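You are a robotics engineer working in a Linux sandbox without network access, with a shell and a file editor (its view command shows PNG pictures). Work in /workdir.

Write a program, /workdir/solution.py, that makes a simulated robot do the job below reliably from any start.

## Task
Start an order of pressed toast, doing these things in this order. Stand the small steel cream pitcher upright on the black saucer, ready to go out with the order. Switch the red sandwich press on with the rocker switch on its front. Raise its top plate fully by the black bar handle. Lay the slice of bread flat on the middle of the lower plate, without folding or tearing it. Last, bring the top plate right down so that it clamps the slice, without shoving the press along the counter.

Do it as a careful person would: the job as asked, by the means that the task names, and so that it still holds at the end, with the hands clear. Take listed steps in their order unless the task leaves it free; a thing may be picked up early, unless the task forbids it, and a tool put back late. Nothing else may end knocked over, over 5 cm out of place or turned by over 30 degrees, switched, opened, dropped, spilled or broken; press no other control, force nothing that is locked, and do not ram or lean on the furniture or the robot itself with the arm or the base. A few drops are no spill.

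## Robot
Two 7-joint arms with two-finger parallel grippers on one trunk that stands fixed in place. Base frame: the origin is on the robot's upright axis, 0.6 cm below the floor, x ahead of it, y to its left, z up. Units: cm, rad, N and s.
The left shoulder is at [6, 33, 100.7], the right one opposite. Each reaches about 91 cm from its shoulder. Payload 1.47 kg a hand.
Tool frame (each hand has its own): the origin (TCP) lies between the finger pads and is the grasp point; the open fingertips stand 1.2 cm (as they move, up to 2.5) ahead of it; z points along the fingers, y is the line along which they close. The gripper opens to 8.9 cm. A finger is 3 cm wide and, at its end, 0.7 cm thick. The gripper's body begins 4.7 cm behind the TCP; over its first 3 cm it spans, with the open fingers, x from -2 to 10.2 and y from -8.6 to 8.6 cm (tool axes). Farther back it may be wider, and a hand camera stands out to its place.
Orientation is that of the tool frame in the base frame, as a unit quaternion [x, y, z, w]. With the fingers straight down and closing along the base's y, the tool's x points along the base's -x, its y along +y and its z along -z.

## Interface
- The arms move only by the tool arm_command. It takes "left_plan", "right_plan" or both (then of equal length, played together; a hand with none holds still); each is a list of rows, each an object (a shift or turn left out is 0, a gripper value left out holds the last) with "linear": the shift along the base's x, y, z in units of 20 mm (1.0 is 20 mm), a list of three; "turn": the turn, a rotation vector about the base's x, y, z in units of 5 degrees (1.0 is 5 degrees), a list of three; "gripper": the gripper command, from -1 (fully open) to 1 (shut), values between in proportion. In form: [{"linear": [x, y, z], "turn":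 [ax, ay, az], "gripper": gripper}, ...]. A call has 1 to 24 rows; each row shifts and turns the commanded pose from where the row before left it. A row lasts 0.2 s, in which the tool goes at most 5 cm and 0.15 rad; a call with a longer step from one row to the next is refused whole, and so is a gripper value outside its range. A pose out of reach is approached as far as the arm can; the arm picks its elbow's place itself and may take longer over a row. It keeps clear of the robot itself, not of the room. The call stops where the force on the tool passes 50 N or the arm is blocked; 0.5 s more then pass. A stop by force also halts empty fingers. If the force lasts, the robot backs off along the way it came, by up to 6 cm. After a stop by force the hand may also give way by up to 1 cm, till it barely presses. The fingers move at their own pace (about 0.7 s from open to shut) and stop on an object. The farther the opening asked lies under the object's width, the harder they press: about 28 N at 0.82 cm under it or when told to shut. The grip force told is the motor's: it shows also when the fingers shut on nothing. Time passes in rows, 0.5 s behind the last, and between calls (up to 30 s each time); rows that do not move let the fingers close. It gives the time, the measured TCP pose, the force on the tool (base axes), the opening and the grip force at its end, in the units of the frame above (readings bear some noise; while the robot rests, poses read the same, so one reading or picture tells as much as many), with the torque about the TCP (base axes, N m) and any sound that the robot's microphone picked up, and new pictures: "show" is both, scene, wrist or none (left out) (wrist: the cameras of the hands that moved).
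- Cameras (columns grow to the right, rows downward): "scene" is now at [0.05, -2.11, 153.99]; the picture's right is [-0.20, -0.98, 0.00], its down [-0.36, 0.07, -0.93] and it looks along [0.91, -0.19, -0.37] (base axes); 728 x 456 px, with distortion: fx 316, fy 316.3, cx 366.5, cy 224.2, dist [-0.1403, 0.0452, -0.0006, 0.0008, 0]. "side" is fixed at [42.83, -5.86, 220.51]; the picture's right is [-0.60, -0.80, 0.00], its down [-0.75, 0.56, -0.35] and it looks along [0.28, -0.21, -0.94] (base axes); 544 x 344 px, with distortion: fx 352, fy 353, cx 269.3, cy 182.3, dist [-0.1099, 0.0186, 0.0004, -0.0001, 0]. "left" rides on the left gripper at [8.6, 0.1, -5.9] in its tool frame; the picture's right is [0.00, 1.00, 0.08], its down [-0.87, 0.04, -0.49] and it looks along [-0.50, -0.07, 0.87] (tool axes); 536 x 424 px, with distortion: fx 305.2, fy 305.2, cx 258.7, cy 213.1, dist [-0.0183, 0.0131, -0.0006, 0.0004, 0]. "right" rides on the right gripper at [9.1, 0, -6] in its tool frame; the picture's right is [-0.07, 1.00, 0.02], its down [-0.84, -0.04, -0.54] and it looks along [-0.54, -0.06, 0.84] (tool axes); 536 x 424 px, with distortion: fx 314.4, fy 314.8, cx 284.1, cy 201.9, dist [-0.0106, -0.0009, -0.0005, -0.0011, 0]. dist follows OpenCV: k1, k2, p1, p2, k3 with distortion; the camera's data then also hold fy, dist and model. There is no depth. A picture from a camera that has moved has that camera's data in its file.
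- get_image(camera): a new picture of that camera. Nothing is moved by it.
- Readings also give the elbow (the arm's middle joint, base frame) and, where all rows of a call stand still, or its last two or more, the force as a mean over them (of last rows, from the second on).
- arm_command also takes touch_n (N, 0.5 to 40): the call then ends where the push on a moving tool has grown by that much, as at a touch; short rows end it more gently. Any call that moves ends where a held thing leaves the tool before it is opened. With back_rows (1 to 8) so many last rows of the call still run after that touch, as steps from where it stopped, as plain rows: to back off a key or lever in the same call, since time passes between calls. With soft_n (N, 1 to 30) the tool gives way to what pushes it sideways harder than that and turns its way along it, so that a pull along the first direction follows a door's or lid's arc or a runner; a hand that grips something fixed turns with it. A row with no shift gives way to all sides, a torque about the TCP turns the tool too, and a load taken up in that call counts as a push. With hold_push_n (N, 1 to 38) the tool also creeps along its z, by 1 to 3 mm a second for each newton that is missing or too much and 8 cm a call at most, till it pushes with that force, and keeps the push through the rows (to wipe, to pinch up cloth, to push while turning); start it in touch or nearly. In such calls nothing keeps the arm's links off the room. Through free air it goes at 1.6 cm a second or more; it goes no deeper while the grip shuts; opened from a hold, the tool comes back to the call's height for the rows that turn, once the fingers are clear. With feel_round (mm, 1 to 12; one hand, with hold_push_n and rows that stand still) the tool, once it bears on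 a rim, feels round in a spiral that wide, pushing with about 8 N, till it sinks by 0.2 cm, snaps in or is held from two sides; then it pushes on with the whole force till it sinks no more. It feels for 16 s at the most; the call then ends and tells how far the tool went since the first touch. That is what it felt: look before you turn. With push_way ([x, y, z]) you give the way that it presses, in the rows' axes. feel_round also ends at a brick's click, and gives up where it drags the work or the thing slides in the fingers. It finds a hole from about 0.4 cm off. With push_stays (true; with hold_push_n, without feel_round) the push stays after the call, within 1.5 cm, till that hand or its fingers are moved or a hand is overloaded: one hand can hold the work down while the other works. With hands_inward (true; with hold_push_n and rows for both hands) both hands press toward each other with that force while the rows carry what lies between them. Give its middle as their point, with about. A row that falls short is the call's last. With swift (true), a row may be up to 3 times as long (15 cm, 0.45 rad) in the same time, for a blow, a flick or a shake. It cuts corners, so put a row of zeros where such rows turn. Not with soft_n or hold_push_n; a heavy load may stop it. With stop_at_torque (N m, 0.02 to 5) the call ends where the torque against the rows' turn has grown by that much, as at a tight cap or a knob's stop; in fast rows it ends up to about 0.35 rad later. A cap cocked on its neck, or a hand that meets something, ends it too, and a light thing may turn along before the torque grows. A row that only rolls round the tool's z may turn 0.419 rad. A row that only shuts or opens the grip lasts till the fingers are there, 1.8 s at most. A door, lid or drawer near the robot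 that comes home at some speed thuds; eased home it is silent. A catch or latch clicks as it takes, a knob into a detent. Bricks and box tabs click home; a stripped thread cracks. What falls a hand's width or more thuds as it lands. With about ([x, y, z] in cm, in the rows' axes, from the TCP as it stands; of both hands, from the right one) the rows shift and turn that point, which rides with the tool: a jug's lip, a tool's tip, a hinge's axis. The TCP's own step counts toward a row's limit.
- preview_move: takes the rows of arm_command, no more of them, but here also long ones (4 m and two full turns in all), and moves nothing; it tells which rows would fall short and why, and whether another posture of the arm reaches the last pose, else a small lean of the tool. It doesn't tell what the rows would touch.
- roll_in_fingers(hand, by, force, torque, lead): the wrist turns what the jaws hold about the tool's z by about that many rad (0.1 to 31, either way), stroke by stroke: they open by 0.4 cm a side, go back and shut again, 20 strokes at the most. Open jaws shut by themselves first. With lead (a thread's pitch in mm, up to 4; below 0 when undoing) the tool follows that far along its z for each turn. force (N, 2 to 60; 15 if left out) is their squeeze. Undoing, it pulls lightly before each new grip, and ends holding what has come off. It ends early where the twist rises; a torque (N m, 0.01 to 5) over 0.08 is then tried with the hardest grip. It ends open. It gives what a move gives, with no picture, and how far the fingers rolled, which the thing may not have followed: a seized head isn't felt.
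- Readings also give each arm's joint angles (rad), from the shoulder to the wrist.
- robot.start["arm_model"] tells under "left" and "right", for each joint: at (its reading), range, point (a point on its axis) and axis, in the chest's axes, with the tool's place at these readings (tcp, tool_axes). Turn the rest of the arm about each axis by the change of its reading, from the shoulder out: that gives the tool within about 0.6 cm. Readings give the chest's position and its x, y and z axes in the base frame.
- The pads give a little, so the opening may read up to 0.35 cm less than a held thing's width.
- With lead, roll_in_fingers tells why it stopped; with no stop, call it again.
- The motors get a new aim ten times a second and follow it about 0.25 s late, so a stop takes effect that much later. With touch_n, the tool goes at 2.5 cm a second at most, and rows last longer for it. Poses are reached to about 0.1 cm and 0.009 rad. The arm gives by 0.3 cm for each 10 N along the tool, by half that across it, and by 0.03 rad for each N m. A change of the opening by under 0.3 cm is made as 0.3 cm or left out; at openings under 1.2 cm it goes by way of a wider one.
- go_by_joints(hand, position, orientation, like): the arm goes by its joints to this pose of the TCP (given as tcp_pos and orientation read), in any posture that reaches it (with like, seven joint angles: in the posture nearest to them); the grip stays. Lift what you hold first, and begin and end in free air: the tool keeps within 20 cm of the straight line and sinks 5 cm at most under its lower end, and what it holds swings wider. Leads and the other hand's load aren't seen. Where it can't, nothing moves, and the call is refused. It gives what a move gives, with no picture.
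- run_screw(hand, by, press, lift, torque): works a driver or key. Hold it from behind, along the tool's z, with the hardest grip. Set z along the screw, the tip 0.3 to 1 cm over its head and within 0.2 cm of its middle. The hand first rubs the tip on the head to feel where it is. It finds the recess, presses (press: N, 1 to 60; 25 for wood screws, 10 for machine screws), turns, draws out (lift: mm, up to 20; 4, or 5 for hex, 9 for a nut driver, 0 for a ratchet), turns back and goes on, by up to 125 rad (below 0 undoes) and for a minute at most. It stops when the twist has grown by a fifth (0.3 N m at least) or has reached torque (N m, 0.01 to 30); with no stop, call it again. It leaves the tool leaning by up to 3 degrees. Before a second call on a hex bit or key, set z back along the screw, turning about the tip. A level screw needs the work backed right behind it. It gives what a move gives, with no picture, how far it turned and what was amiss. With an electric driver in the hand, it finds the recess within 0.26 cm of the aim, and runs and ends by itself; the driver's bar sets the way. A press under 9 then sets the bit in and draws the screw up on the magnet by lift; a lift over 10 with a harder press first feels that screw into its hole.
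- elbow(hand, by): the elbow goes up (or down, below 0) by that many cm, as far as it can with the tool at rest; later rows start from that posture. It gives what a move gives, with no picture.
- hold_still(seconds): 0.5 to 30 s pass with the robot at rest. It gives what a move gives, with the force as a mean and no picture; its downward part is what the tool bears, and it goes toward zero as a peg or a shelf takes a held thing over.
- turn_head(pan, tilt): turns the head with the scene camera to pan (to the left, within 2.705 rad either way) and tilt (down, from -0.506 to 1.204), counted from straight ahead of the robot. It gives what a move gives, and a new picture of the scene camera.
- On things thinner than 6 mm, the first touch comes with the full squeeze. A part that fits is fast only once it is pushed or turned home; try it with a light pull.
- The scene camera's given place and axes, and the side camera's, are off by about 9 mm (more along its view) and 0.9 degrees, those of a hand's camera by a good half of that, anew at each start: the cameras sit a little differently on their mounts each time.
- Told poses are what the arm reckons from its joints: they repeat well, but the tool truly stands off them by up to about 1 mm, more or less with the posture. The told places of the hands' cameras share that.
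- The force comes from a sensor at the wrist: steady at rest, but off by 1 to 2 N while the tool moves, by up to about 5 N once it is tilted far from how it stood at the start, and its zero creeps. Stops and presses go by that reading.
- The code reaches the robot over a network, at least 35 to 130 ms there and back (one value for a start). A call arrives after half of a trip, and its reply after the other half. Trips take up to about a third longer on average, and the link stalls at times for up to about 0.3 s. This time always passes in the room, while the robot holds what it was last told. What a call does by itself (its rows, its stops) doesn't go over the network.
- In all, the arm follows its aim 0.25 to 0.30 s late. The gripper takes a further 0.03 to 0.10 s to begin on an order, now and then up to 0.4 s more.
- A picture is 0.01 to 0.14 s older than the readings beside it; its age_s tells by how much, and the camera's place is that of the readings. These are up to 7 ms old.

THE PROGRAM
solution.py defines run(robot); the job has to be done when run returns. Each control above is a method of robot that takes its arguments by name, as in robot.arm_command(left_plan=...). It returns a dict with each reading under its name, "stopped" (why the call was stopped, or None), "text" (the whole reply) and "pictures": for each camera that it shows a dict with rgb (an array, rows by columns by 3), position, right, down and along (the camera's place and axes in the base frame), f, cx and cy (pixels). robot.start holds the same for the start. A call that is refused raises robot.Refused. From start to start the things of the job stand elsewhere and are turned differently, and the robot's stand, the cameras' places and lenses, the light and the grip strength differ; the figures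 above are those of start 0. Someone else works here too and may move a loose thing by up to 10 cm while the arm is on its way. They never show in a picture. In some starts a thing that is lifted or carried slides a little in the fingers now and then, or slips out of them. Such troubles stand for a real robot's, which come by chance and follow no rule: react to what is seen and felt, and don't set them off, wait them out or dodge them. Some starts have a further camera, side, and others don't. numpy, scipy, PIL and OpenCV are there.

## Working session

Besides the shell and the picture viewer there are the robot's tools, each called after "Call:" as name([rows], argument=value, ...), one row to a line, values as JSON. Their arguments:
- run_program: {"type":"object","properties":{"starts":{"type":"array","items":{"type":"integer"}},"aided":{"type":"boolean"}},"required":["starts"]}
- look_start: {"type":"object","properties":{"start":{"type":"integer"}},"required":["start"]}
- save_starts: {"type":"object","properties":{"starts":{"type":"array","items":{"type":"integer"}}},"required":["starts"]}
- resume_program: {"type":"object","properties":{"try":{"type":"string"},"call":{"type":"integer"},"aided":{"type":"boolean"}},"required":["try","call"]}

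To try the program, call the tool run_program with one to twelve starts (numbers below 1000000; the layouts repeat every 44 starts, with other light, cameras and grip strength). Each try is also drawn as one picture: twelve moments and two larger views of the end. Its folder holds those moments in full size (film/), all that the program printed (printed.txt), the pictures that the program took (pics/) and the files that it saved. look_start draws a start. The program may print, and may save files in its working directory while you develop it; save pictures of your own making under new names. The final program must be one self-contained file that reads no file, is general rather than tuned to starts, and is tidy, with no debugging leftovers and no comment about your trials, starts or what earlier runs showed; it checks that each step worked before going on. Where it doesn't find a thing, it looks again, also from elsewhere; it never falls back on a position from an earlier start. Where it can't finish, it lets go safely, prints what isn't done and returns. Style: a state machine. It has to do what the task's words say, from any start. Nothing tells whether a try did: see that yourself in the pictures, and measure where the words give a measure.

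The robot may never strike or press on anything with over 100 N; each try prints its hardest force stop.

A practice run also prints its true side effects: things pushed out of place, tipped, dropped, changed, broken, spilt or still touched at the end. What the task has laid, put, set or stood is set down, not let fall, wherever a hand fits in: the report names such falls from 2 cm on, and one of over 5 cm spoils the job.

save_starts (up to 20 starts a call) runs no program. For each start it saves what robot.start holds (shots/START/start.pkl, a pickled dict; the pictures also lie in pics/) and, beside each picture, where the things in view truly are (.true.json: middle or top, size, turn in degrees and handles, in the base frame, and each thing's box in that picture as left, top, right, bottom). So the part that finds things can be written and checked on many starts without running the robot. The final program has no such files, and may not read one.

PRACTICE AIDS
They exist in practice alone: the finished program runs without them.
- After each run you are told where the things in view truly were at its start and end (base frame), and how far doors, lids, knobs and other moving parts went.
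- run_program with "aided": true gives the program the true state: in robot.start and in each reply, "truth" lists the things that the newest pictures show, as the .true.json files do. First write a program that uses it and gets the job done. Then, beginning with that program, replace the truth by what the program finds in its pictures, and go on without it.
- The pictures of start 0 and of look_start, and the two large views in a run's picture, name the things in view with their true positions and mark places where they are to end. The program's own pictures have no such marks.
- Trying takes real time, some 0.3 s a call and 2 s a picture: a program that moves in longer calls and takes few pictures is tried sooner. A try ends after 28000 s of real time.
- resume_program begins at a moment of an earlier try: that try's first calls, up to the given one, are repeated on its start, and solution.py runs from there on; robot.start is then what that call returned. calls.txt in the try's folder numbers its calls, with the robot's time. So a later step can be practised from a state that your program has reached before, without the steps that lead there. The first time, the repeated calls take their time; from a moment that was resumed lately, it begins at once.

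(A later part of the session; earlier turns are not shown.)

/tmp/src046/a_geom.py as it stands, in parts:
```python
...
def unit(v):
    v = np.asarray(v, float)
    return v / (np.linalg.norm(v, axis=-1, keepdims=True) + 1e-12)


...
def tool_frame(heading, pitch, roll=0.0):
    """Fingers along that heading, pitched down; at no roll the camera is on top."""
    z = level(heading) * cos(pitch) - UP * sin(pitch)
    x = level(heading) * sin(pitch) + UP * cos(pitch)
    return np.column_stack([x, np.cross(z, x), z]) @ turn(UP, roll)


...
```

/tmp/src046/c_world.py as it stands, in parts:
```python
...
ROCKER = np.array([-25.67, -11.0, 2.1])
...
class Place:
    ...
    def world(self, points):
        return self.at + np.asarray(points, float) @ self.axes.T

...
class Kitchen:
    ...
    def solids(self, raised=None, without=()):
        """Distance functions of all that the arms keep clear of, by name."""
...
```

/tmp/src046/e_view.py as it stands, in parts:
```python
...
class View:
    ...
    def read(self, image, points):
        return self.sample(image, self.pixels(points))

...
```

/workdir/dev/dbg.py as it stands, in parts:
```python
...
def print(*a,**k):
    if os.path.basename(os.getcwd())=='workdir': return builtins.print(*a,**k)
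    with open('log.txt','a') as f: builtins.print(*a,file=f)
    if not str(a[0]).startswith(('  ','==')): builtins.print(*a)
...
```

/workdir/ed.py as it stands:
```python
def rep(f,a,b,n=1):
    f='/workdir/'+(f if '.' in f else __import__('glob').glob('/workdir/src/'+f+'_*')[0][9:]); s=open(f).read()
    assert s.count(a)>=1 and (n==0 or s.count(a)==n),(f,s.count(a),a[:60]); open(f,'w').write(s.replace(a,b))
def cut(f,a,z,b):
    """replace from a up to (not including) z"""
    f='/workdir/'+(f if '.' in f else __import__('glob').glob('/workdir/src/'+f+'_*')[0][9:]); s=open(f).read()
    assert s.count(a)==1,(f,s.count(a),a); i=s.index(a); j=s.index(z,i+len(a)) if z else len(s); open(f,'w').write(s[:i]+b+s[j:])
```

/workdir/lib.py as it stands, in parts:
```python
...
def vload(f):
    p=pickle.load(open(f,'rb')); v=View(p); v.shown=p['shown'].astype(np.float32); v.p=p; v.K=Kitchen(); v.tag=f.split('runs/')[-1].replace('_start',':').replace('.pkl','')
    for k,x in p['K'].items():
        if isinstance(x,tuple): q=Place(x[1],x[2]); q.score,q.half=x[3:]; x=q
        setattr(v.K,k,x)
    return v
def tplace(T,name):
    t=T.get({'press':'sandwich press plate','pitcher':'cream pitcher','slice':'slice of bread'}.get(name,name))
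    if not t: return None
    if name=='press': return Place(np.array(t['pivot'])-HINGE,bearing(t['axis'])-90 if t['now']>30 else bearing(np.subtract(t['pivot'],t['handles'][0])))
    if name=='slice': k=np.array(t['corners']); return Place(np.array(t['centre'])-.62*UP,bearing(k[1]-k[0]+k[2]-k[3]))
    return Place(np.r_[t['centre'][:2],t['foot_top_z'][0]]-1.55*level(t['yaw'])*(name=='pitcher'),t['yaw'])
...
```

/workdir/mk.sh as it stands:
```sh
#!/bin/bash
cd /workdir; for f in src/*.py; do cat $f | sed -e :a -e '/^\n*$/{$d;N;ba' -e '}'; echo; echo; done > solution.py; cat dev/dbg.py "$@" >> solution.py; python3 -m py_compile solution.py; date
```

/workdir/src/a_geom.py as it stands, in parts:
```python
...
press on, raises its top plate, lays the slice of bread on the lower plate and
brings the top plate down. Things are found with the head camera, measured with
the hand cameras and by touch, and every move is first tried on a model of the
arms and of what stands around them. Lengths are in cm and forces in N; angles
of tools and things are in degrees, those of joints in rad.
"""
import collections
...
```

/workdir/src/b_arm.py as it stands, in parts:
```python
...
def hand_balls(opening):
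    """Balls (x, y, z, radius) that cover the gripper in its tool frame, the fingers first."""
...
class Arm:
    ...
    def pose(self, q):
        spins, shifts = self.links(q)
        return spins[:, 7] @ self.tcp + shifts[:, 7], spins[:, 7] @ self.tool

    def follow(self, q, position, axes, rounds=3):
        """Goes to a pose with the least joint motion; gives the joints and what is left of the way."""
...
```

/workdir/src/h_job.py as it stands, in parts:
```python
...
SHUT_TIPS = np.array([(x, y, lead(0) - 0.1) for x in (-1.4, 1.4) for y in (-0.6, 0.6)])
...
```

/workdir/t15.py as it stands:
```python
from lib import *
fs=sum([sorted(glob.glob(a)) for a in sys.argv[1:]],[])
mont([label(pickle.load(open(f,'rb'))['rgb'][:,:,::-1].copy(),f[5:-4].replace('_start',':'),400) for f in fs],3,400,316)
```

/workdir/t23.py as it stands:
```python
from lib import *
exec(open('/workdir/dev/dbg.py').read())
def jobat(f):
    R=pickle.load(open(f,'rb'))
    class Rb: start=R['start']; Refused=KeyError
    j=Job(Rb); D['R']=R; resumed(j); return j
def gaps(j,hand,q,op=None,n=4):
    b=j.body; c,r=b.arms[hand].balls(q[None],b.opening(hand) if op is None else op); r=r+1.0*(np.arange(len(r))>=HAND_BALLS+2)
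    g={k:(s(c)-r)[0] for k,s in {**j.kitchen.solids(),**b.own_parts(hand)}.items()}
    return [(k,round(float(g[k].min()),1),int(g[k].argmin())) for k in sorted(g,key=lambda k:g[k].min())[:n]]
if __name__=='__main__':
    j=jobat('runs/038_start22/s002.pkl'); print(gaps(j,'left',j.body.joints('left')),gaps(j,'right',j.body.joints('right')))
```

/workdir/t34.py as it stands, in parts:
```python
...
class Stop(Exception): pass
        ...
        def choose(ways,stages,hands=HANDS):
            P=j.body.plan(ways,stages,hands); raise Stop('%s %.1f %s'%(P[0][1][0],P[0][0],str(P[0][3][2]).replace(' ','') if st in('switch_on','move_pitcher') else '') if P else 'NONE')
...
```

Call:
run_program(starts=[119,138,112,105,75,156,201,118], aided=true)

```text
start 119: the program ran to its end; ended at 292 s after 160 calls; force stops 0; side effects: none; picture: runs/047_start119/film.png
truly, at the start (base frame, cm): cream pitcher middle [71.0, 14.4, 95.5], turned 99.0 degrees; saucer middle [51.3, 32.0, 92.0], turned 99.0 degrees; sandwich press switch middle [49.7, -22.7, 93.7], turned to -7.0 degrees (shut -7.0, open 7.0); sandwich press plate middle [60.2, -10.9, 100.3], turned to -0.0 degrees (shut 0.0, open 100.0); slice of bread middle [50.0, 13.4, 91.6]; sugar pourer middle [32.5, -56.6, 141.1], turned -158.0 degrees; sugar pourer middle [23.6, -55.8, 141.1], turned -177.0 degrees; grape bin lid middle [26.5, -64.0, 117.5], turned to -0.0 degrees (shut 0.0, open 85.0); sugar pourer middle [15.1, -55.4, 141.1], turned 141.0 degrees; sugar pourer lid middle [32.5, -56.6, 147.1], turned to -0.0 degrees (shut 0.0, open 100.0); bowl middle [47.3, -39.6, 93.3], turned 127.0 degrees; sugar pourer lid middle [23.6, -55.7, 147.1], turned to -0.0 degrees (shut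 0.0, open 100.0); sugar pourer middle [6.0, -54.7, 141.1], turned 171.0 degrees; oat ring knob middle [71.3, -37.3, 117.5], turned to 0.0 degrees (shut 0.0, open 300.0); orange bin lid middle [4.1, -62.5, 117.5], turned to -0.0 degrees (shut 0.0, open 85.0); sugar pourer lid middle [6.0, -54.6, 147.1], turned to -0.0 degrees (shut 0.0, open 100.0)
truly, at the end (base frame, cm): cream pitcher middle [51.0, 34.0, 96.4], turned 100.0 degrees; saucer middle [51.3, 32.0, 92.0], turned 99.0 degrees; sandwich press plate middle [60.3, -10.9, 100.7], turned to 1.9 degrees (shut 0.0, open 100.0); slice of bread middle [60.6, -10.6, 97.4]; second sandwich press plate top [60.9, -10.8, 96.8], turned -86.0 degrees; oat ring knob middle [71.3, -37.3, 117.5], turned to 0.0 degrees (shut 0.0, open 300.0); sugar pourer middle [32.5, -56.6, 141.1], turned -158.0 degrees; sugar pourer lid middle [32.5, -56.6, 147.1], turned to -0.0 degrees (shut 0.0, open 100.0); corn flake knob middle [69.9, -57.3, 117.5], turned to 0.0 degrees (shut 0.0, open 300.0); sugar pourer middle [23.6, -55.8, 141.1], turned -177.0 degrees; sugar pourer lid middle [23.6, -55.7, 147.1], turned to -0.0 degrees (shut 0.0, open 100.0); sugar pourer middle [15.1, -55.4, 141.1], turned 141.0 degrees; grape bin lid middle [26.5, -64.0, 117.5], turned to -0.0 degrees (shut 0.0, open 85.0)
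truly, parts that move: sandwich press switch turns from -7 (shut) to 7 (open) degrees: -7 at the start, -7 to 7 on the way, 7 at the end; sandwich press plate turns from 0 (shut) to 100 (open) degrees: -0 at the start, -0 to 100 on the way, 1.9 at the end; grape bin lid turns from 0 (shut) to 85 (open) degrees: -0 at the start, -0 to -0 on the way, -0 at the end; sugar pourer lid turns from 0 (shut) to 100 (open) degrees: -0 at the start, -0 to -0 on the way, -0 at the end; sugar pourer lid turns from 0 (shut) to 100 (open) degrees: -0 at the start, -0 to -0 on the way, -0 at the end; oat ring knob turns from 0 (shut) to 300 (open) degrees: 0 at the start, 0 to 0 on the way, 0 at the end; orange bin lid turns from 0 (shut) to 85 (open) degrees: -0 at the start, -0 to -0 on the way, -0 at the end; sugar pourer lid turns from 0 (shut) to 100 (open) degrees: -0 at the start, -0 to -0 on the way, -0 at the end
switch_on: the hand met something short of the rocker
raise_plate: the hand fell short
Done: the pitcher is on the saucer, and the press is on and shut on the slice.

start 138: the program ran to its end; ended at 361 s after 196 calls; force stops 0; side effects: none; picture: runs/047_start138/film.png
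truly, at the start (base frame, cm): cream pitcher middle [57.0, 18.0, 95.2], turned 91.0 degrees; saucer middle [45.0, 35.7, 91.8], turned -95.0 degrees; sandwich press switch middle [42.3, -20.5, 93.7], turned to -7.0 degrees (shut -7.0, open 7.0); sandwich press plate middle [52.5, -8.4, 100.1], turned to -0.0 degrees (shut 0.0, open 100.0); slice of bread middle [39.3, 16.9, 91.4]; sugar pourer middle [29.1, -55.3, 140.9], turned -150.0 degrees; sugar pourer middle [20.2, -55.8, 140.9], turned -169.0 degrees; grape bin lid middle [24.2, -63.5, 117.2], turned to -0.0 degrees (shut 0.0, open 85.0); oat ring knob middle [64.8, -30.7, 117.2], turned to 0.0 degrees (shut 0.0, open 300.0); soup kettle lid middle [75.8, 29.2, 123.2], turned -54.0 degrees; sugar pourer lid middle [29.1, -55.2, 147.0], turned to -0.0 degrees (shut 0.0, open 100.0); bowl middle [49.4, -38.1, 93.1], turned -138.0 degrees; soup kettle heat dial middle [61.7, 18.9, 95.9], turned to 210.0 degrees (shut 210.0, open 0.0); sugar pourer middle [11.7, -56.5, 140.9], turned 149.0 degrees; berry bin lid middle [13.0, -64.3, 117.2], turned to -0.0 degrees (shut 0.0, open 85.0); corn flake knob middle [66.2, -50.7, 117.2], turned to 0.0 degrees (shut 0.0, open 300.0)
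truly, at the end (base frame, cm): cream pitcher middle [45.0, 36.9, 96.1], turned 88.0 degrees; saucer middle [45.0, 35.7, 91.8], turned -95.0 degrees; sandwich press plate middle [52.7, -6.9, 100.4], turned to 1.7 degrees (shut 0.0, open 100.0); slice of bread middle [52.4, -7.1, 97.2]; oatmeal box middle [76.5, 2.7, 156.0], turned -86.0 degrees; oatmeal box middle [75.7, 13.2, 156.0], turned -86.0 degrees; rice puffs box middle [75.0, 23.6, 156.0], turned -86.0 degrees; rice puffs box middle [74.2, 34.1, 156.0], turned -86.0 degrees; oat ring hopper lid middle [76.3, -29.9, 152.5], turned 94.0 degrees
truly, parts that move: sandwich press switch turns from -7 (shut) to 7 (open) degrees: -7 at the start, -7 to 7 on the way, 7 at the end; sandwich press plate turns from 0 (shut) to 100 (open) degrees: -0 at the start, -0 to 100 on the way, 1.7 at the end; grape bin lid turns from 0 (shut) to 85 (open) degrees: -0 at the start, -0 to -0 on the way, -0 at the end; oat ring knob turns from 0 (shut) to 300 (open) degrees: 0 at the start, 0 to 0 on the way, 0 at the end; sugar pourer lid turns from 0 (shut) to 100 (open) degrees: -0 at the start, -0 to -0 on the way, -0 at the end; soup kettle heat dial turns from 210 (shut) to 0 (open) degrees: 210 at the start, 210 to 210 on the way, 210 at the end; berry bin lid turns from 0 (shut) to 85 (open) degrees: -0 at the start, -0 to -0 on the way, -0 at the end; corn flake knob turns from 0 (shut) to 300 (open) degrees: 0 at the start, 0 to 0 on the way, 0 at the end
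switch_on: the fingers touched nothing
Done: the pitcher is on the saucer, and the press is on and shut on the slice.

start 112: the program ran to its end; ended at 265 s after 142 calls; force stops 0; side effects: none; picture: runs/047_start112/film.png
truly, at the start (base frame, cm): cream pitcher middle [72.2, -41.4, 96.7], turned 49.0 degrees; saucer middle [79.0, -18.4, 93.3], turned 49.0 degrees; sandwich press switch middle [33.8, -57.4, 95.0], turned to -7.0 degrees (shut -7.0, open 7.0); sandwich press plate middle [49.1, -53.4, 101.5], turned to -0.0 degrees (shut 0.0, open 100.0); slice of bread middle [55.8, -27.9, 92.9]; sandwich press middle [51.1, -54.5, 95.6], turned -119.0 degrees; bowl middle [23.1, -64.8, 94.6], turned 132.0 degrees
truly, at the end (base frame, cm): cream pitcher middle [80.3, -17.0, 97.6], turned 50.0 degrees; saucer middle [79.0, -18.4, 93.3], turned 49.0 degrees; sandwich press switch middle [33.8, -57.4, 95.0], turned to 7.0 degrees (shut -7.0, open 7.0); sandwich press plate middle [49.2, -53.4, 102.0], turned to 1.8 degrees (shut 0.0, open 100.0); slice of bread middle [49.1, -53.4, 98.7]
truly, parts that move: sandwich press switch turns from -7 (shut) to 7 (open) degrees: -7 at the start, -7 to 7 on the way, 7 at the end; sandwich press plate turns from 0 (shut) to 100 (open) degrees: -0 at the start, -0 to 100 on the way, 1.8 at the end; soup drawer slides from 0 (shut) to 340 (open) mm: 0 at the start, 0 to 0 on the way, 0 at the end; soup kettle heat dial turns from 210 (shut) to 0 (open) degrees: 210 at the start, 210 to 210 on the way, 210 at the end; waffle drawer slides from 0 (shut) to 340 (open) mm: 40.2 at the start, 40.2 to 40.2 on the way, 40.2 at the end; oat ring knob turns from 0 (shut) to 300 (open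) degrees: 0 at the start, 0 to 0 on the way, 0 at the end; corn flake knob turns from 0 (shut) to 300 (open) degrees: 0 at the start, 0 to 0 on the way, 0 at the end; cereal drawer slides from 0 (shut) to 340 (open) mm: 0 at the start, 0 to 0 on the way, 0 at the end
Done: the pitcher is on the saucer, and the press is on and shut on the slice.

start 105: the program ran to its end; ended at 261 s after 141 calls; force stops 0; side effects: none; picture: runs/047_start105/film.png
truly, at the start (base frame, cm): cream pitcher middle [72.8, 19.9, 96.8], turned 92.0 degrees; saucer middle [61.0, 42.4, 93.4], turned -163.0 degrees; sandwich press switch middle [50.2, -16.1, 95.1], turned to -7.0 degrees (shut -7.0, open 7.0); sandwich press plate middle [61.0, -4.5, 101.6], turned to -0.0 degrees (shut 0.0, open 100.0); slice of bread middle [59.9, 21.2, 92.9]; sugar pourer middle [25.2, -54.6, 142.8], turned -180.0 degrees; sugar pourer middle [34.0, -55.9, 142.8], turned -161.0 degrees; sugar pourer middle [16.7, -53.7, 142.8], turned 138.0 degrees; sugar pourer lid middle [34.0, -55.8, 149.2], turned to -0.0 degrees (shut 0.0, open 100.0); bowl middle [54.6, -30.8, 94.7], turned 160.0 degrees; sugar pourer middle [7.7, -52.6, 142.8], turned 168.0 degrees; orange bin lid middle [5.4, -60.3, 118.8], turned to -0.0 degrees (shut 0.0, open 85.0); oat ring knob middle [73.7, -38.5, 118.8], turned to 0.0 degrees (shut 0.0, open 300.0); sugar pourer middle [-0.7, -51.5, 142.8], turned 169.0 degrees; orange marmalade portion middle [4.9, -64.3, 112.2], turned 175.0 degrees
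truly, at the end (base frame, cm): cream pitcher middle [60.9, 44.1, 97.7], turned 96.0 degrees; saucer middle [61.0, 42.4, 93.4], turned -163.0 degrees; sandwich press switch middle [50.2, -16.1, 95.0], turned to 7.0 degrees (shut -7.0, open 7.0); sandwich press plate middle [61.1, -4.5, 102.0], turned to 1.8 degrees (shut 0.0, open 100.0); slice of bread middle [61.1, -3.9, 98.7]; second sandwich press plate top [61.6, -4.5, 98.1], turned -87.0 degrees; oat ring knob middle [73.7, -38.5, 118.8], turned to 0.0 degrees (shut 0.0, open 300.0); corn flake knob middle [71.3, -58.4, 118.8], turned to 0.0 degrees (shut 0.0, open 300.0); sugar pourer middle [34.0, -55.9, 142.8], turned -161.0 degrees; sugar pourer lid middle [34.0, -55.8, 149.2], turned to -0.0 degrees (shut 0.0, open 100.0); oat ring hopper lid middle [85.2, -39.9, 154.1], turned 83.0 degrees; bowl middle [54.6, -30.8, 94.7], turned 160.0 degrees; sugar pourer middle [25.2, -54.6, 142.8], turned -180.0 degrees; corn flake hopper lid middle [82.8, -59.8, 154.1], turned 83.0 degrees
truly, parts that move: sandwich press switch turns from -7 (shut) to 7 (open) degrees: -7 at the start, -7 to 7 on the way, 7 at the end; sandwich press plate turns from 0 (shut) to 100 (open) degrees: -0 at the start, -0 to 100 on the way, 1.8 at the end; sugar pourer lid turns from 0 (shut) to 100 (open) degrees: -0 at the start, -0 to -0 on the way, -0 at the end; orange bin lid turns from 0 (shut) to 85 (open) degrees: -0 at the start, -0 to -0 on the way, -0 at the end; oat ring knob turns from 0 (shut) to 300 (open) degrees: 0 at the start, 0 to 0 on the way, 0 at the end; corn flake knob turns from 0 (shut) to 300 (open) degrees: 0 at the start, 0 to 0 on the way, 0 at the end; soup drawer slides from 0 (shut) to 340 (open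) mm: 0 at the start, 0 to 0 on the way, 0 at the end; soup kettle heat dial turns from 210 (shut) to 0 (open) degrees: 210 at the start, 210 to 210 on the way, 210 at the end
Done: the pitcher is on the saucer, and the press is on and shut on the slice.

start 75: the program ran to its end; ended at 280 s after 146 calls; force stops 0; side effects: none; picture: runs/047_start75/film.png
truly, at the start (base frame, cm): cream pitcher middle [71.0, 14.4, 95.5], turned 99.0 degrees; saucer middle [51.3, 32.0, 92.0], turned 99.0 degrees; sandwich press switch middle [49.7, -22.7, 93.7], turned to -7.0 degrees (shut -7.0, open 7.0); sandwich press plate middle [60.2, -10.9, 100.3], turned to -0.0 degrees (shut 0.0, open 100.0); slice of bread middle [50.0, 13.4, 91.6]; sugar pourer middle [32.5, -56.6, 141.1], turned -158.0 degrees; sugar pourer middle [23.6, -55.8, 141.1], turned -177.0 degrees; grape bin lid middle [26.5, -64.0, 117.5], turned to -0.0 degrees (shut 0.0, open 85.0); sugar pourer middle [15.1, -55.4, 141.1], turned 141.0 degrees; sugar pourer lid middle [32.5, -56.6, 147.1], turned to -0.0 degrees (shut 0.0, open 100.0); bowl middle [47.3, -39.6, 93.3], turned 127.0 degrees; sugar pourer lid middle [23.6, -55.7, 147.1], turned to -0.0 degrees (shut 0.0, open 100.0); berry bin lid middle [15.3, -63.3, 117.5], turned to -0.0 degrees (shut 0.0, open 85.0); sugar pourer middle [6.0, -54.7, 141.1], turned 171.0 degrees; oat ring knob middle [71.3, -37.3, 117.5], turned to 0.0 degrees (shut 0.0, open 300.0); orange bin lid middle [4.1, -62.5, 117.5], turned to -0.0 degrees (shut 0.0, open 85.0)
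truly, at the end (base frame, cm): cream pitcher middle [51.3, 33.9, 96.4], turned 100.0 degrees; saucer middle [51.3, 32.0, 92.0], turned 99.0 degrees; sandwich press plate middle [60.4, -10.9, 100.7], turned to 1.9 degrees (shut 0.0, open 100.0); slice of bread middle [60.4, -10.7, 97.4]; oat ring knob middle [71.3, -37.3, 117.5], turned to 0.0 degrees (shut 0.0, open 300.0); corn flake knob middle [69.9, -57.3, 117.5], turned to 0.0 degrees (shut 0.0, open 300.0); sugar pourer middle [32.5, -56.6, 141.1], turned -158.0 degrees; sugar pourer lid middle [32.5, -56.6, 147.1], turned to -0.0 degrees (shut 0.0, open 100.0); rice puffs box middle [89.7, 25.6, 156.5], turned -94.0 degrees; bowl middle [47.3, -39.6, 93.3], turned 127.0 degrees; sugar pourer middle [23.6, -55.8, 141.1], turned -177.0 degrees; bran flakes box middle [90.5, 36.0, 156.5], turned -94.0 degrees; rice puffs box middle [89.0, 15.1, 156.5], turned -94.0 degrees; sugar pourer lid middle [23.6, -55.7, 147.1], turned to -0.0 degrees (shut 0.0, open 100.0); grape bin lid middle [26.5, -64.0, 117.5], turned to -0.0 degrees (shut 0.0, open 85.0); soup kettle lid middle [83.5, 33.8, 123.5], turned -88.0 degrees
truly, parts that move: sandwich press switch turns from -7 (shut) to 7 (open) degrees: -7 at the start, -7 to 7 on the way, 7 at the end; sandwich press plate turns from 0 (shut) to 100 (open) degrees: -0 at the start, -0 to 100 on the way, 1.9 at the end; grape bin lid turns from 0 (shut) to 85 (open) degrees: -0 at the start, -0 to -0 on the way, -0 at the end; sugar pourer lid turns from 0 (shut) to 100 (open) degrees: -0 at the start, -0 to -0 on the way, -0 at the end; sugar pourer lid turns from 0 (shut) to 100 (open) degrees: -0 at the start, -0 to -0 on the way, -0 at the end; berry bin lid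 turns from 0 (shut) to 85 (open) degrees: -0 at the start, -0 to -0 on the way, -0 at the end; oat ring knob turns from 0 (shut) to 300 (open) degrees: 0 at the start, 0 to 0 on the way, 0 at the end; orange bin lid turns from 0 (shut) to 85 (open) degrees: -0 at the start, -0 to -0 on the way, -0 at the end
Done: the pitcher is on the saucer, and the press is on and shut on the slice.

start 156: the program ran to its end; ended at 266 s after 140 calls; force stops 0; side effects: none; picture: runs/047_start156/film.png
truly, at the start (base frame, cm): cream pitcher middle [72.2, -41.4, 96.7], turned 49.0 degrees; saucer middle [79.0, -18.4, 93.3], turned 49.0 degrees; sandwich press plate middle [49.1, -53.4, 101.5], turned to -0.0 degrees (shut 0.0, open 100.0); slice of bread middle [55.8, -27.9, 92.9]
truly, at the end (base frame, cm): cream pitcher middle [80.3, -17.3, 97.6], turned 53.0 degrees; saucer middle [79.0, -18.4, 93.3], turned 49.0 degrees; sandwich press switch middle [33.8, -57.4, 95.0], turned to 7.0 degrees (shut -7.0, open 7.0); sandwich press plate middle [49.2, -53.4, 102.0], turned to 1.8 degrees (shut 0.0, open 100.0); slice of bread middle [49.3, -53.2, 98.7]
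truly, parts that move: sandwich press plate turns from 0 (shut) to 100 (open) degrees: -0 at the start, -0 to 100 on the way, 1.8 at the end; sandwich press switch turns from -7 (shut) to 7 (open) degrees: -7 at the start, -7 to 7 on the way, 7 at the end; soup drawer slides from 0 (shut) to 340 (open) mm: 0 at the start, 0 to 0 on the way, 0 at the end; soup kettle heat dial turns from 210 (shut) to 0 (open) degrees: 210 at the start, 210 to 210 on the way, 210 at the end; waffle drawer slides from 0 (shut) to 340 (open) mm: 40.2 at the start, 40.2 to 40.2 on the way, 40.2 at the end; oat ring knob turns from 0 (shut) to 300 (open) degrees: 0 at the start, 0 to 0 on the way, 0 at the end; corn flake knob turns from 0 (shut) to 300 (open) degrees: 0 at the start, 0 to 0 on the way, 0 at the end; cereal drawer slides from 0 (shut) to 340 (open) mm: 0 at the start, 0 to 0 on the way, 0 at the end
Done: the pitcher is on the saucer, and the press is on and shut on the slice.

start 201: the program ran to its end; ended at 258 s after 143 calls; force stops 0; side effects: none; picture: runs/047_start201/film.png
truly, at the start (base frame, cm): cream pitcher middle [79.2, 10.9, 96.7], turned 97.0 degrees; saucer middle [64.2, 29.0, 93.3], turned 125.0 degrees; sandwich press switch middle [58.5, -25.8, 95.0], turned to -7.0 degrees (shut -7.0, open 7.0); sandwich press plate middle [70.6, -15.6, 101.5], turned to -0.0 degrees (shut 0.0, open 100.0); slice of bread middle [64.1, 9.4, 92.9]; batter cup middle [65.0, 44.5, 97.8], turned -107.0 degrees; sugar pourer middle [38.1, -66.1, 142.2], turned -171.0 degrees; sugar pourer middle [29.5, -66.4, 142.2], turned 146.0 degrees; sugar pourer middle [20.4, -66.6, 142.2], turned 176.0 degrees; sugar pourer middle [47.0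, -66.0, 142.2], turned -153.0 degrees; bowl middle [60.5, -41.0, 94.6], turned 131.0 degrees; berry bin lid middle [30.5, -74.3, 118.8], turned to -0.0 degrees (shut 0.0, open 85.0); grape bin lid middle [41.7, -74.0, 118.8], turned to -0.0 degrees (shut 0.0, open 85.0); sugar pourer middle [12.0, -66.7, 142.2], turned 178.0 degrees; orange bin lid middle [19.2, -74.5, 118.8], turned to -0.0 degrees (shut 0.0, open 85.0)
truly, at the end (base frame, cm): cream pitcher middle [64.3, 30.4, 97.6], turned 94.0 degrees; saucer middle [64.2, 29.0, 93.3], turned 125.0 degrees; sandwich press switch middle [58.5, -25.8, 95.0], turned to 7.0 degrees (shut -7.0, open 7.0); sandwich press plate middle [70.7, -15.6, 102.0], turned to 1.7 degrees (shut 0.0, open 100.0); slice of bread middle [70.7, -15.8, 98.7]
truly, parts that move: sandwich press switch turns from -7 (shut) to 7 (open) degrees: -7 at the start, -7 to 7 on the way, 7 at the end; sandwich press plate turns from 0 (shut) to 100 (open) degrees: -0 at the start, -0 to 100 on the way, 1.7 at the end; berry bin lid turns from 0 (shut) to 85 (open) degrees: -0 at the start, -0 to -0 on the way, -0 at the end; grape bin lid turns from 0 (shut) to 85 (open) degrees: -0 at the start, -0 to -0 on the way, -0 at the end; orange bin lid turns from 0 (shut) to 85 (open) degrees: -0 at the start, -0 to -0 on the way, -0 at the end; oat ring knob turns from 0 (shut) to 300 (open) degrees: 0 at the start, 0 to 0 on the way, 0 at the end; soup kettle heat dial turns from 210 (shut) to 0 (open) degrees: 210 at the start, 210 to 210 on the way, 210 at the end; soup drawer slides from 0 (shut) to 340 (open) mm: 0 at the start, 0 to 0 on the way, 0 at the end
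Done: the pitcher is on the saucer, and the press is on and shut on the slice.

start 118: the program ran to its end; ended at 262 s after 141 calls; force stops 0; side effects: none; picture: runs/047_start118/film.png
truly, at the start (base frame, cm): cream pitcher middle [75.9, 15.5, 96.1], turned 85.0 degrees; saucer middle [61.8, 37.6, 92.7], turned 19.0 degrees; sandwich press switch middle [56.6, -19.8, 94.4], turned to -7.0 degrees (shut -7.0, open 7.0); sandwich press plate middle [69.4, -10.6, 100.9], turned to -0.0 degrees (shut 0.0, open 100.0); slice of bread middle [61.3, 19.3, 92.2]; sugar pourer middle [37.7, -65.1, 142.1], turned -172.0 degrees; sugar pourer middle [29.2, -65.4, 142.1], turned 146.0 degrees; sugar pourer middle [20.1, -65.5, 142.1], turned 176.0 degrees; sugar pourer middle [46.7, -65.1, 142.1], turned -153.0 degrees; berry bin lid middle [30.1, -73.2, 118.1], turned to -0.0 degrees (shut 0.0, open 85.0); grape bin lid middle [41.3, -73.0, 118.1], turned to -0.0 degrees (shut 0.0, open 85.0); sugar pourer lid middle [37.7, -65.0, 148.5], turned to -0.0 degrees (shut 0.0, open 100.0); sugar pourer lid middle [29.2, -65.3, 148.5], turned to -0.0 degrees (shut 0.0, open 100.0); bowl middle [62.6, -35.1, 94.0], turned 167.0 degrees; grape jelly portion middle [42.8, -72.3, 111.5], turned -166.0 degrees; sugar pourer middle [11.7, -65.5, 142.1], turned 177.0 degrees
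truly, at the end (base frame, cm): cream pitcher middle [62.2, 39.5, 97.0], turned 87.0 degrees; saucer middle [61.8, 37.6, 92.7], turned 19.0 degrees; sandwich press switch middle [56.6, -19.8, 94.3], turned to 7.0 degrees (shut -7.0, open 7.0); sandwich press plate middle [69.5, -10.6, 101.3], turned to 1.9 degrees (shut 0.0, open 100.0); slice of bread middle [69.9, -10.5, 98.0]; second sandwich press plate top [70.0, -10.7, 97.4], turned -98.0 degrees
truly, parts that move: sandwich press switch turns from -7 (shut) to 7 (open) degrees: -7 at the start, -7 to 7 on the way, 7 at the end; sandwich press plate turns from 0 (shut) to 100 (open) degrees: -0 at the start, -0 to 100 on the way, 1.9 at the end; berry bin lid turns from 0 (shut) to 85 (open) degrees: -0 at the start, -0 to -0 on the way, -0 at the end; grape bin lid turns from 0 (shut) to 85 (open) degrees: -0 at the start, -0 to -0 on the way, -0 at the end; sugar pourer lid turns from 0 (shut) to 100 (open) degrees: -0 at the start, -0 to -0 on the way, -0 at the end; sugar pourer lid turns from 0 (shut) to 100 (open) degrees: -0 at the start, -0 to -0 on the way, -0 at the end; soup kettle heat dial turns from 210 (shut) to 0 (open) degrees: 210 at the start, 210 to 210 on the way, 210 at the end; oat ring knob turns from 0 (shut) to 300 (open) degrees: 0 at the start, 0 to 0 on the way, 0 at the end
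Done: the pitcher is on the saucer, and the press is on and shut on the slice.
```

```bash
cd /workdir && for s in 119 138; do awk '/^== switch_on/{on=1} /^== check_raised/{on=0} on' runs/047_start$s/log.txt | grep -v "fingers \(right\|left\)\|(0, 70)" | tr -s ' ' | cut -c1-110; echo; done; grep -B5 -A9 "raise_plate: " runs/047_start119/log.txt | tr -s ' '| cut -c1-120;  for d in runs/047*; do awk -v d=$(basename $d) '/^== switch_on/{on++} /^== check_raised/{on=9} on==1&&/chose.*\(.*,.*,.*\)/{split($0,a,"["); s=$3 a[2]} on==1&&/pushed/{n++; last=$0} on==1&&/lamp/{l=$2} on==1&&/click/{c++} END{print d,n,c,l,s,last}' $d/log.txt; done | tr -s ' '
```

```text
== switch_on call 43 t 78.8 real 130
 found press <[74.1 -9.63 90.87] 3.9> 0.64 err [-0.2 0.17 -0.08] -0.5
 chose right 6.57 [(40, 50, -15)] [-0.47 -0.72 0.35 2.72 1.05 0.92 -1.78]
 stopped: stopped in row 4 (right hand): TOUCH [array([ 0.5, -0.1, 0.6])]
switch_on: the hand met something short of the rocker
== switch_on call 53 t 97.5 real 157
 found press <[74.2 -9.7 90.87] 4.7> 0.70 err [-0.1 0.1 -0.08] 0.3
 LED off [-0.32 -0.17 0.2 -0.02 0.15 0.26 -0.09]
 chose right 7.06 [(40, 50, -15)] [-1.05 -0.93 0.73 2.67 1.31 1.34 -1.96]
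 stopped: stopped in row 12 (right hand): TOUCH [array([-0.5, 0. , 0. ])]
 pushed 0.2 [-4.14 0.94 5.1 ] [0.97 0.1 0.05]
 pushed 0.4 [-11.31 1.52 11.2 ] [1.06 0.1 0.05]
 pushed 0.6 [-16.33 0.33 16.6 ] [1.11 0.1 0.04]
 heard: click 68
 pushed 0.8 [-20.7 0.78 21.3 ] [1.28 0.06 0.03]
 lamp 2.7710342 0.0

== switch_on call 36 t 73.6 real 126
 found press <[66.23 -7.13 90.72] 5.5> 0.67 err [-0.27 -0.13 -0.03] -0.2
 chose right 5.42 [(60, 25, -30)] [-0.58 -0.59 0.01 2.84 1.15 1.41 -2.77]
 stopped: stopped in row 15 (right hand): TOUCH [array([ 0.1, -0.2, 0. ])]
 pushed 0.2 [-1.92 -0.12 0.9 ] [ 1.34 -0.04 -0.17]
 pushed 0.4 [-3.38 -1.68 -0.2 ] [ 1.49 -0.04 -0.41]
 pushed 0.6 [-3.06 -1.51 2.3 ] [ 1.74 -0.04 -0.55]
 pushed 0.8 [-3.31 -1.99 2.1 ] [ 1.93 -0.06 -0.69]
 lamp 4.6223907 0.0
switch_on: the fingers touched nothing
== switch_on call 55 t 110.8 real 185
 found press <[66.58 -6.5 90.72] 7.2> 0.70 err [-0.22 -0.1 -0.03] -0.1
 chose right 5.57 [(40, 30, -45)] [-0.98 -0.32 0.27 2.9 -1.79 -1.19 -0.19]
 stopped: stopped in row 15 (right hand): TOUCH [array([ 0.9, 0.3, -0.5])]
 pushed 0.2 [-1.36 -0.43 0.4 ] [ 1.22 0.02 -0.14]
 heard: click 69
 pushed 0.4 [-3.13 -1.62 1.8 ] [ 1.43 0.01 -0.27]
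 lamp 183.81686 0.0

 headroom 2.7 overreach -10.3
== raise_plate call 77 t 132.7 real 215
 chose right 4.42 (0, 20, 10, -90, 0, 0.5) [ 0.01 -1.01 0.65 2.92 -1.37 0.09 0.42]
 arc 0.0 60.0 58.8 [-0.5 0.03 -2.4 ] [0. 0. 0.]
 arc 60.0 92.0 88.6 [-0. 2.81 6.1 ] [-0.84 -0.01 0.37]
raise_plate: the hand fell short
== check_raised call 93 t 165.9 real 271
 plate 0.00 0.74 [0.08 0.66]
 chose left 0.33 [(0, 70)] [ 1.81 -0.02 -0.74 1.62 -0.66 1.16 1.13]
 fingers left [ 0.42 -0.49 -0.8 ] 0.62
 found press <[74.19 -9.43 90.87] 4.2> 0.87 err [-0.11 0.37 -0.08] -0.4
 headroom 2.8 overreach -10.2
== check_slice call 100 t 175.0 real 285
 chose left 0.49 [(30, 70)] [ 1.92 -0.55 -0.76 2.3 -1.1 1.5 1.92]
 fingers left [ 0.41 -0.51 -0.86] 0.57
047_start105 4 1 221.50352 3.85(10, 35, 120)] pushed 0.8 [-9.07 4.31 9.9 ] [ 1.07 -0.08 -0.1 ]
047_start112 2 1 183.2553 7.18(30, 50, -30)] pushed 0.4 [-6.74 -0.45 5.3 ] [ 1.07 -0.13 -0.11]
047_start118 1 1 203.61209 2.01(30, 5, -30)] pushed 0.2 [-5.44 -2.13 0.5 ] [ 0.76 -0.02 -0.09]
047_start119 6.57(40, 50, -15)] 
047_start138 4 4.6223907 5.42(60, 25, -30)] pushed 0.8 [-3.31 -1.99 2.1 ] [ 1.93 -0.06 -0.69]
047_start156 3 1 158.12212 7.36(30, 50, -30)] pushed 0.6 [-12.58 -0.12 12.5 ] [ 1.19 -0.06 -0.09]
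047_start201 1 1 213.84116 2.35(20, 10, -45)] pushed 0.2 [-0.2 -0.01 0.7 ] [ 1.14 0.08 -0.29]
047_start75 4 1 94.07093 6.42(40, 50, -15)] pushed 0.8 [-20.64 0.12 17.1 ] [1.62 0.03 0.01]
```

```bash
cd /workdir; for d in runs/047_start138 runs/046_start159 runs/046_start189 runs/037_start50 runs/038_start94 runs/032_start6; do echo $d; grep "ease" $d/log.txt | tail -2 | tr -s ' ' | cut -c1-100; done; grep -n "pushed" src/h_job.py | cut -c1-140
```

```text
runs/047_start138
 ease 1.4166666666665755 [0.04 1.27 0.08] [ 6.01 -13.86 0.1 ]
 ease 1.4166666666665755 [-0.04 1.69 -0.1 ] [ 4.94 -11.91 -2.2 ]
runs/046_start159
 ease 1.9583333333332498 [ 0.31 1.88 -0.02] [ 2.81 -14.63 1.9 ]
 ease 1.9583333333332498 [ 0.35 2.21 -0.05] [ 3.09 -13.46 2.1 ]
runs/046_start189
 ease 0.8749999999999011 [0.42 0.65 0.08] [ 0.53 -15.6 1.4 ]
 ease 0.8749999999999011 [0.48 1.01 0.08] [ 2.22 -14.07 1. ]
runs/037_start50
 ease 1.7916666666665808 [0.12 1.57 0.09] [ 1.82 -11.52 1.7 ]
 ease 1.7916666666665808 [0.08 1.89 0.07] [ 2.57 -9.99 1.7 ]
runs/038_start94
 ease 1.5416666666665773 [0.18 1.43 0.05] [ 3.22 -10.92 0.2 ]
 ease 1.5416666666665773 [0.17 1.57 0.06] [ 3.44 -11.65 0.2 ]
runs/032_start6
 ease 1.5416666666665773 [0.16 1.46 0.06] [ 3.58 -13.17 1.1 ]
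 ease 1.5416666666665773 [0.15 1.8 0.05] [ 3.32 -11.84 1.3 ]
384:        pushed = ("press", "top plate")
385:        return self.body.choose(ways, [(0, solids, touched) for touched in ((), pushed, pushed + ("counter",))])[:2]
412:                print('   pushed',round(.2*_+.2,1),body.force(hand)@self.kitchen.press.axes,(body.pose(hand)[0]-position)@self.kitchen.p
```

```bash
cd /workdir && export OMP_NUM_THREADS=1 OPENBLAS_NUM_THREADS=1; cat > t35.py <<'E'
from t23 import *
def near(j,pose,op):
    K=j.kitchen; b=hand_balls(op); c=pose[0]+b[:,:3]@pose[1].T
    S=K.solids(); g=sorted((round(float(x),2),k,i) for k,s in S.items() for i,x in enumerate(s(c)-b[:,3]) if not(i<24 and k=='press'))[:3]
    for x,k,i in g: n=unit([S[k](c[i]+e*.01)-S[k](c[i]) for e in np.eye(3)]); print('  ',x,k,i,'n',n@K.press.axes)
for s,n,st in ((138,36,(60,25,-30)),(105,None,(10,35,120)),(156,None,(30,50,-30)),(75,None,(40,50,-15)),(75,None,(30,20,-45))):
    L=open('runs/047_start%d/log.txt'%s).read(); n=int(L.split('== switch_on call ')[1].split()[0])
    j=jobat('runs/047_start%d/s%03d.pkl'%(s,n)); P=j.kitchen.press; R=tool_frame(P.yaw+st[0],*st[1:]); t=SHUT_TIPS@R.T; f=(t@P.axes[:,0]).argmax()
    print(s,st,((t-t[f])@P.axes).round(1).tolist()); near(j,(P.world(ROCKER)-t[f],R),0)
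E
python3 t35.py; python3 t15.py 'runs/047_start138/v*switch_on*'
```

```text
138 (60, 25, -30) [[-1.0, 0.3, -0.5], [0.0, 0.0, 0.0], [-1.7, 1.9, 1.7], [-0.7, 1.6, 2.2]]
   0.84 top plate 25 n [-0.65 -0.76  0.  ]
   1.21 press 26 n [-0.99 -0.    0.14]
   1.26 top plate 27 n [-0.89 -0.44 -0.14]
105 (10, 35, 120) [[0.0, 0.0, 0.0], [-0.7, 0.5, -0.9], [-0.4, -2.5, -1.1], [-1.1, -2.0, -2.0]]
   0.13 counter 6 n [0. 0. 1.]
   0.62 counter 3 n [0. 0. 1.]
   0.63 counter 18 n [0. 0. 1.]
156 (30, 50, -30) [[-1.8, -1.5, -1.9], [-0.9, -2.1, -1.6], [-0.9, 0.7, -0.4], [0.0, 0.0, 0.0]]
   0.18 counter 12 n [0. 0. 1.]
   0.4 counter 0 n [0. 0. 1.]
   0.85 counter 15 n [0. 0. 1.]
75 (40, 50, -15) [[-2.0, -1.2, -1.9], [-1.1, -1.9, -1.7], [-0.9, 0.7, -0.2], [0.0, 0.0, 0.0]]
   0.16 counter 12 n [0. 0. 1.]
   0.27 counter 0 n [0. 0. 1.]
   0.9 counter 15 n [0. 0. 1.]
75 (30, 20, -45) [[-0.7, 0.6, -0.8], [0.0, 0.0, 0.0], [-1.1, 2.6, 1.1], [-0.4, 2.1, 1.9]]
   0.52 counter 34 n [-0.04  0.01  1.  ]
   1.3 counter 12 n [0. 0. 1.]
   1.48 counter 35 n [-0.17  0.02  0.99]
```

```bash
cd /workdir && export OMP_NUM_THREADS=1 OPENBLAS_NUM_THREADS=1; python3 - <<'E'
from t23 import *
j=jobat('runs/047_start138/s036.pkl')
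for f in sorted(glob.glob('runs/047_start138/v*switch_on*')):
    v=vload(f); T=v.p['truth']; print(f[-24:],tplace(T,'press'),T['sandwich press switch']['pivot'],T['sandwich press switch']['now'],T['bowl']['centre'])
q=np.array([-0.58,-0.59,0.01,2.84,1.15,1.41,-2.77]); a=j.body.arms['right']; p,R=a.pose(q[None]); print(gaps(j,'right',q,0))
for k in np.linspace(0,1,8): q=a.follow(q[None],p+k*(7*R[0,:,2]+1.3*j.kitchen.press.axes[:,0]),R)[0][0]
print(q,gaps(j,'right',q,0,6))
E
sed -n 37,56p runs/047_start138/calls.txt | tr '\n' ';'
```

```text
/v08_switch_on_right.pkl <[66.5  -7.   90.75] 5.7> [42.4, -20.5, 93.6] -7.0 [49.4, -38.1, 93.1]
/v09_switch_on_right.pkl <[66.8  -6.4  90.75] 7.2> [43.1, -20.6, 93.6] -7.0 [49.4, -38.1, 93.1]
/v10_switch_on_right.pkl <[66.8  -6.4  90.75] 7.2> [43.1, -20.6, 93.6] -7.0 [49.4, -38.1, 93.1]
/v11_switch_on_right.pkl <[66.8  -6.4  90.75] 7.5> [43.1, -20.6, 93.6] 7.0 [49.4, -38.1, 93.1]
[('jam bins', 2.5, 62), ('bar', 3.9, 6), ('right stay', 3.9, 6), ('counter', 4.7, 12)]
[-0.44 -0.46  0.2   2.83  1.44  1.21 -2.83] [('press', -0.1, 0), ('top plate', 0.7, 25), ('counter', 1.8, 12), ('right stay', 2.2, 8), ('bar', 2.6, 20), ('bowl', 3.2, 32)]
37 76.4 s go_by_joints;38 77.9 s go_by_joints;39 78.0 s get_image;40 81.2 s arm_command;41 84.4 s go_by_joints;42 86.2 s go_by_joints;43 88.0 s arm_command;44 91.5 s arm_command;45 95.0 s arm_command;46 96.1 s arm_command;47 97.1 s arm_command;48 98.2 s arm_command;49 99.2 s arm_command;50 100.1 s arm_command;51 101.3 s arm_command;52 101.5 s get_image;53 105.1 s arm_command;54 109.6 s arm_command;55 110.8 s arm_command;56 113.4 s arm_command;
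```

View /workdir/pics/m.png

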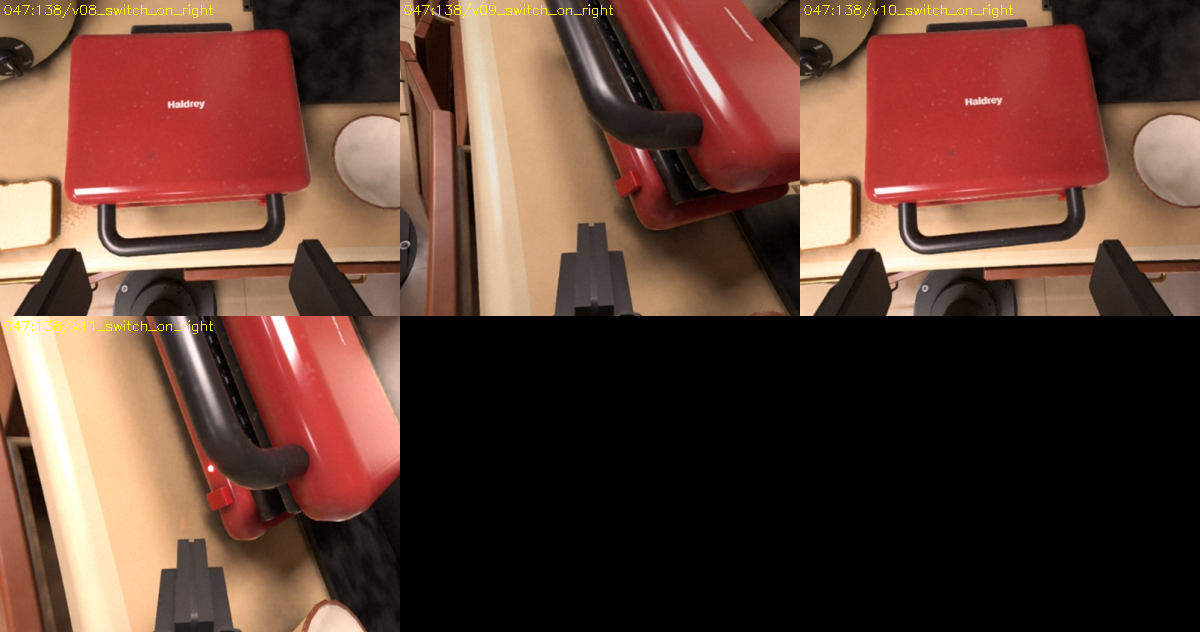

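```bash
cd /workdir && export OMP_NUM_THREADS=1 OPENBLAS_NUM_THREADS=1; python3 - <<'E'
from ed import *
rep('h','''        pushed = ("press", "top plate")
        return self.body.choose(ways, [(0, solids, touched) for touched in ((), pushed, pushed + ("counter",))])[:2]''','''        return self.body.choose(ways, [(0, solids, ())] + [(0, solids, ("press", "top plate"))] * 2)[:2]''')
rep('a','''brings the top plate down. Things are found with the head camera, measured with
the hand cameras and by touch, and every move is first tried on a model of the
arms and of what stands around them. Lengths are in cm and forces in N; angles
of tools and things are in degrees, those of joints in rad.
''','''brings the top plate down. Where the top plate would strike the cereal dispenser
or end out of reach, the press is first eased aside or drawn nearer by the little
that is lacking.

Things are found with the head camera, measured with the hand cameras and by
touch, and every move is first tried on a model of the arms and of what stands
around them. Lengths are in cm and forces in N; angles of tools and things are
in degrees, those of joints in rad.
''')
E
cat > fin.sh <<'E'
#!/bin/bash
cd /workdir; for f in src/*.py; do grep -v '#DBG$' $f | sed -e :a -e '/^\n*$/{$d;N;ba' -e '}'; echo; echo; done | sed -e :a -e '/^\n*$/{$d;N;ba' -e '}' > ${1:-solution.py}; python3 -m py_compile ${1:-solution.py}; wc -l ${1:-solution.py}
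E
chmod +x fin.sh; ./fin.sh /tmp/final.py; python3 -m pyflakes /tmp/final.py 2>&1 | head; python3 - <<'E'
import ast,re,collections
s=open('/tmp/final.py').read(); t=ast.parse(s)
words=collections.Counter(re.findall(r'\w+',s))
for n in ast.walk(t):
    if isinstance(n,(ast.FunctionDef,ast.ClassDef)) and words[n.name]<2: print('unused',n.name)
    if isinstance(n,ast.FunctionDef):
        st={x.id for x in ast.walk(n) if isinstance(x,ast.Name) and isinstance(x.ctx,ast.Store)}|{a.arg for a in n.args.args}
        ld={x.id for x in ast.walk(n) if isinstance(x,ast.Name) and isinstance(x.ctx,ast.Load)}
        if st-ld-{'_','self'}: print(n.name,st-ld-{'_','self'})
for n in t.body:
    if isinstance(n,ast.Assign):
        for x in ast.walk(n.targets[0]):
            if isinstance(x,ast.Name) and words[x.id]<2: print('const',x.id)
print([ (i+1,len(l)) for i,l in enumerate(s.split('\n')) if len(l)>130])
print([l.strip()[:70] for l in s.split('\n') if 'print(' in l or 'truth' in l or 'open(' in l])
E
./mk.sh
```

```text
1692 /tmp/final.py
python3.13: No module named pyflakes
candidates {'score'}
choose {'cost'}
free_edge {'x', 'y'}
move_pitcher {'saucer'}
carry_ways {'depth'}
const PITCHER_BELLY
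[(852, 131), (853, 137), (863, 142), (865, 137), (1121, 131), (1272, 131), (1292, 134), (1295, 148), (1361, 133), (1554, 131), (1555, 157), (1583, 151), (1606, 133), (1607, 150), (1616, 134), (1618, 134)]
['print("Not done: " + "; ".join(self.STEPS[self.done:]) + ".")', 'print("Done: the pitcher is on the saucer, and the press is on and shu', 'print(f"{state.__name__}: {trouble}")']
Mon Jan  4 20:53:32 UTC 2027
```

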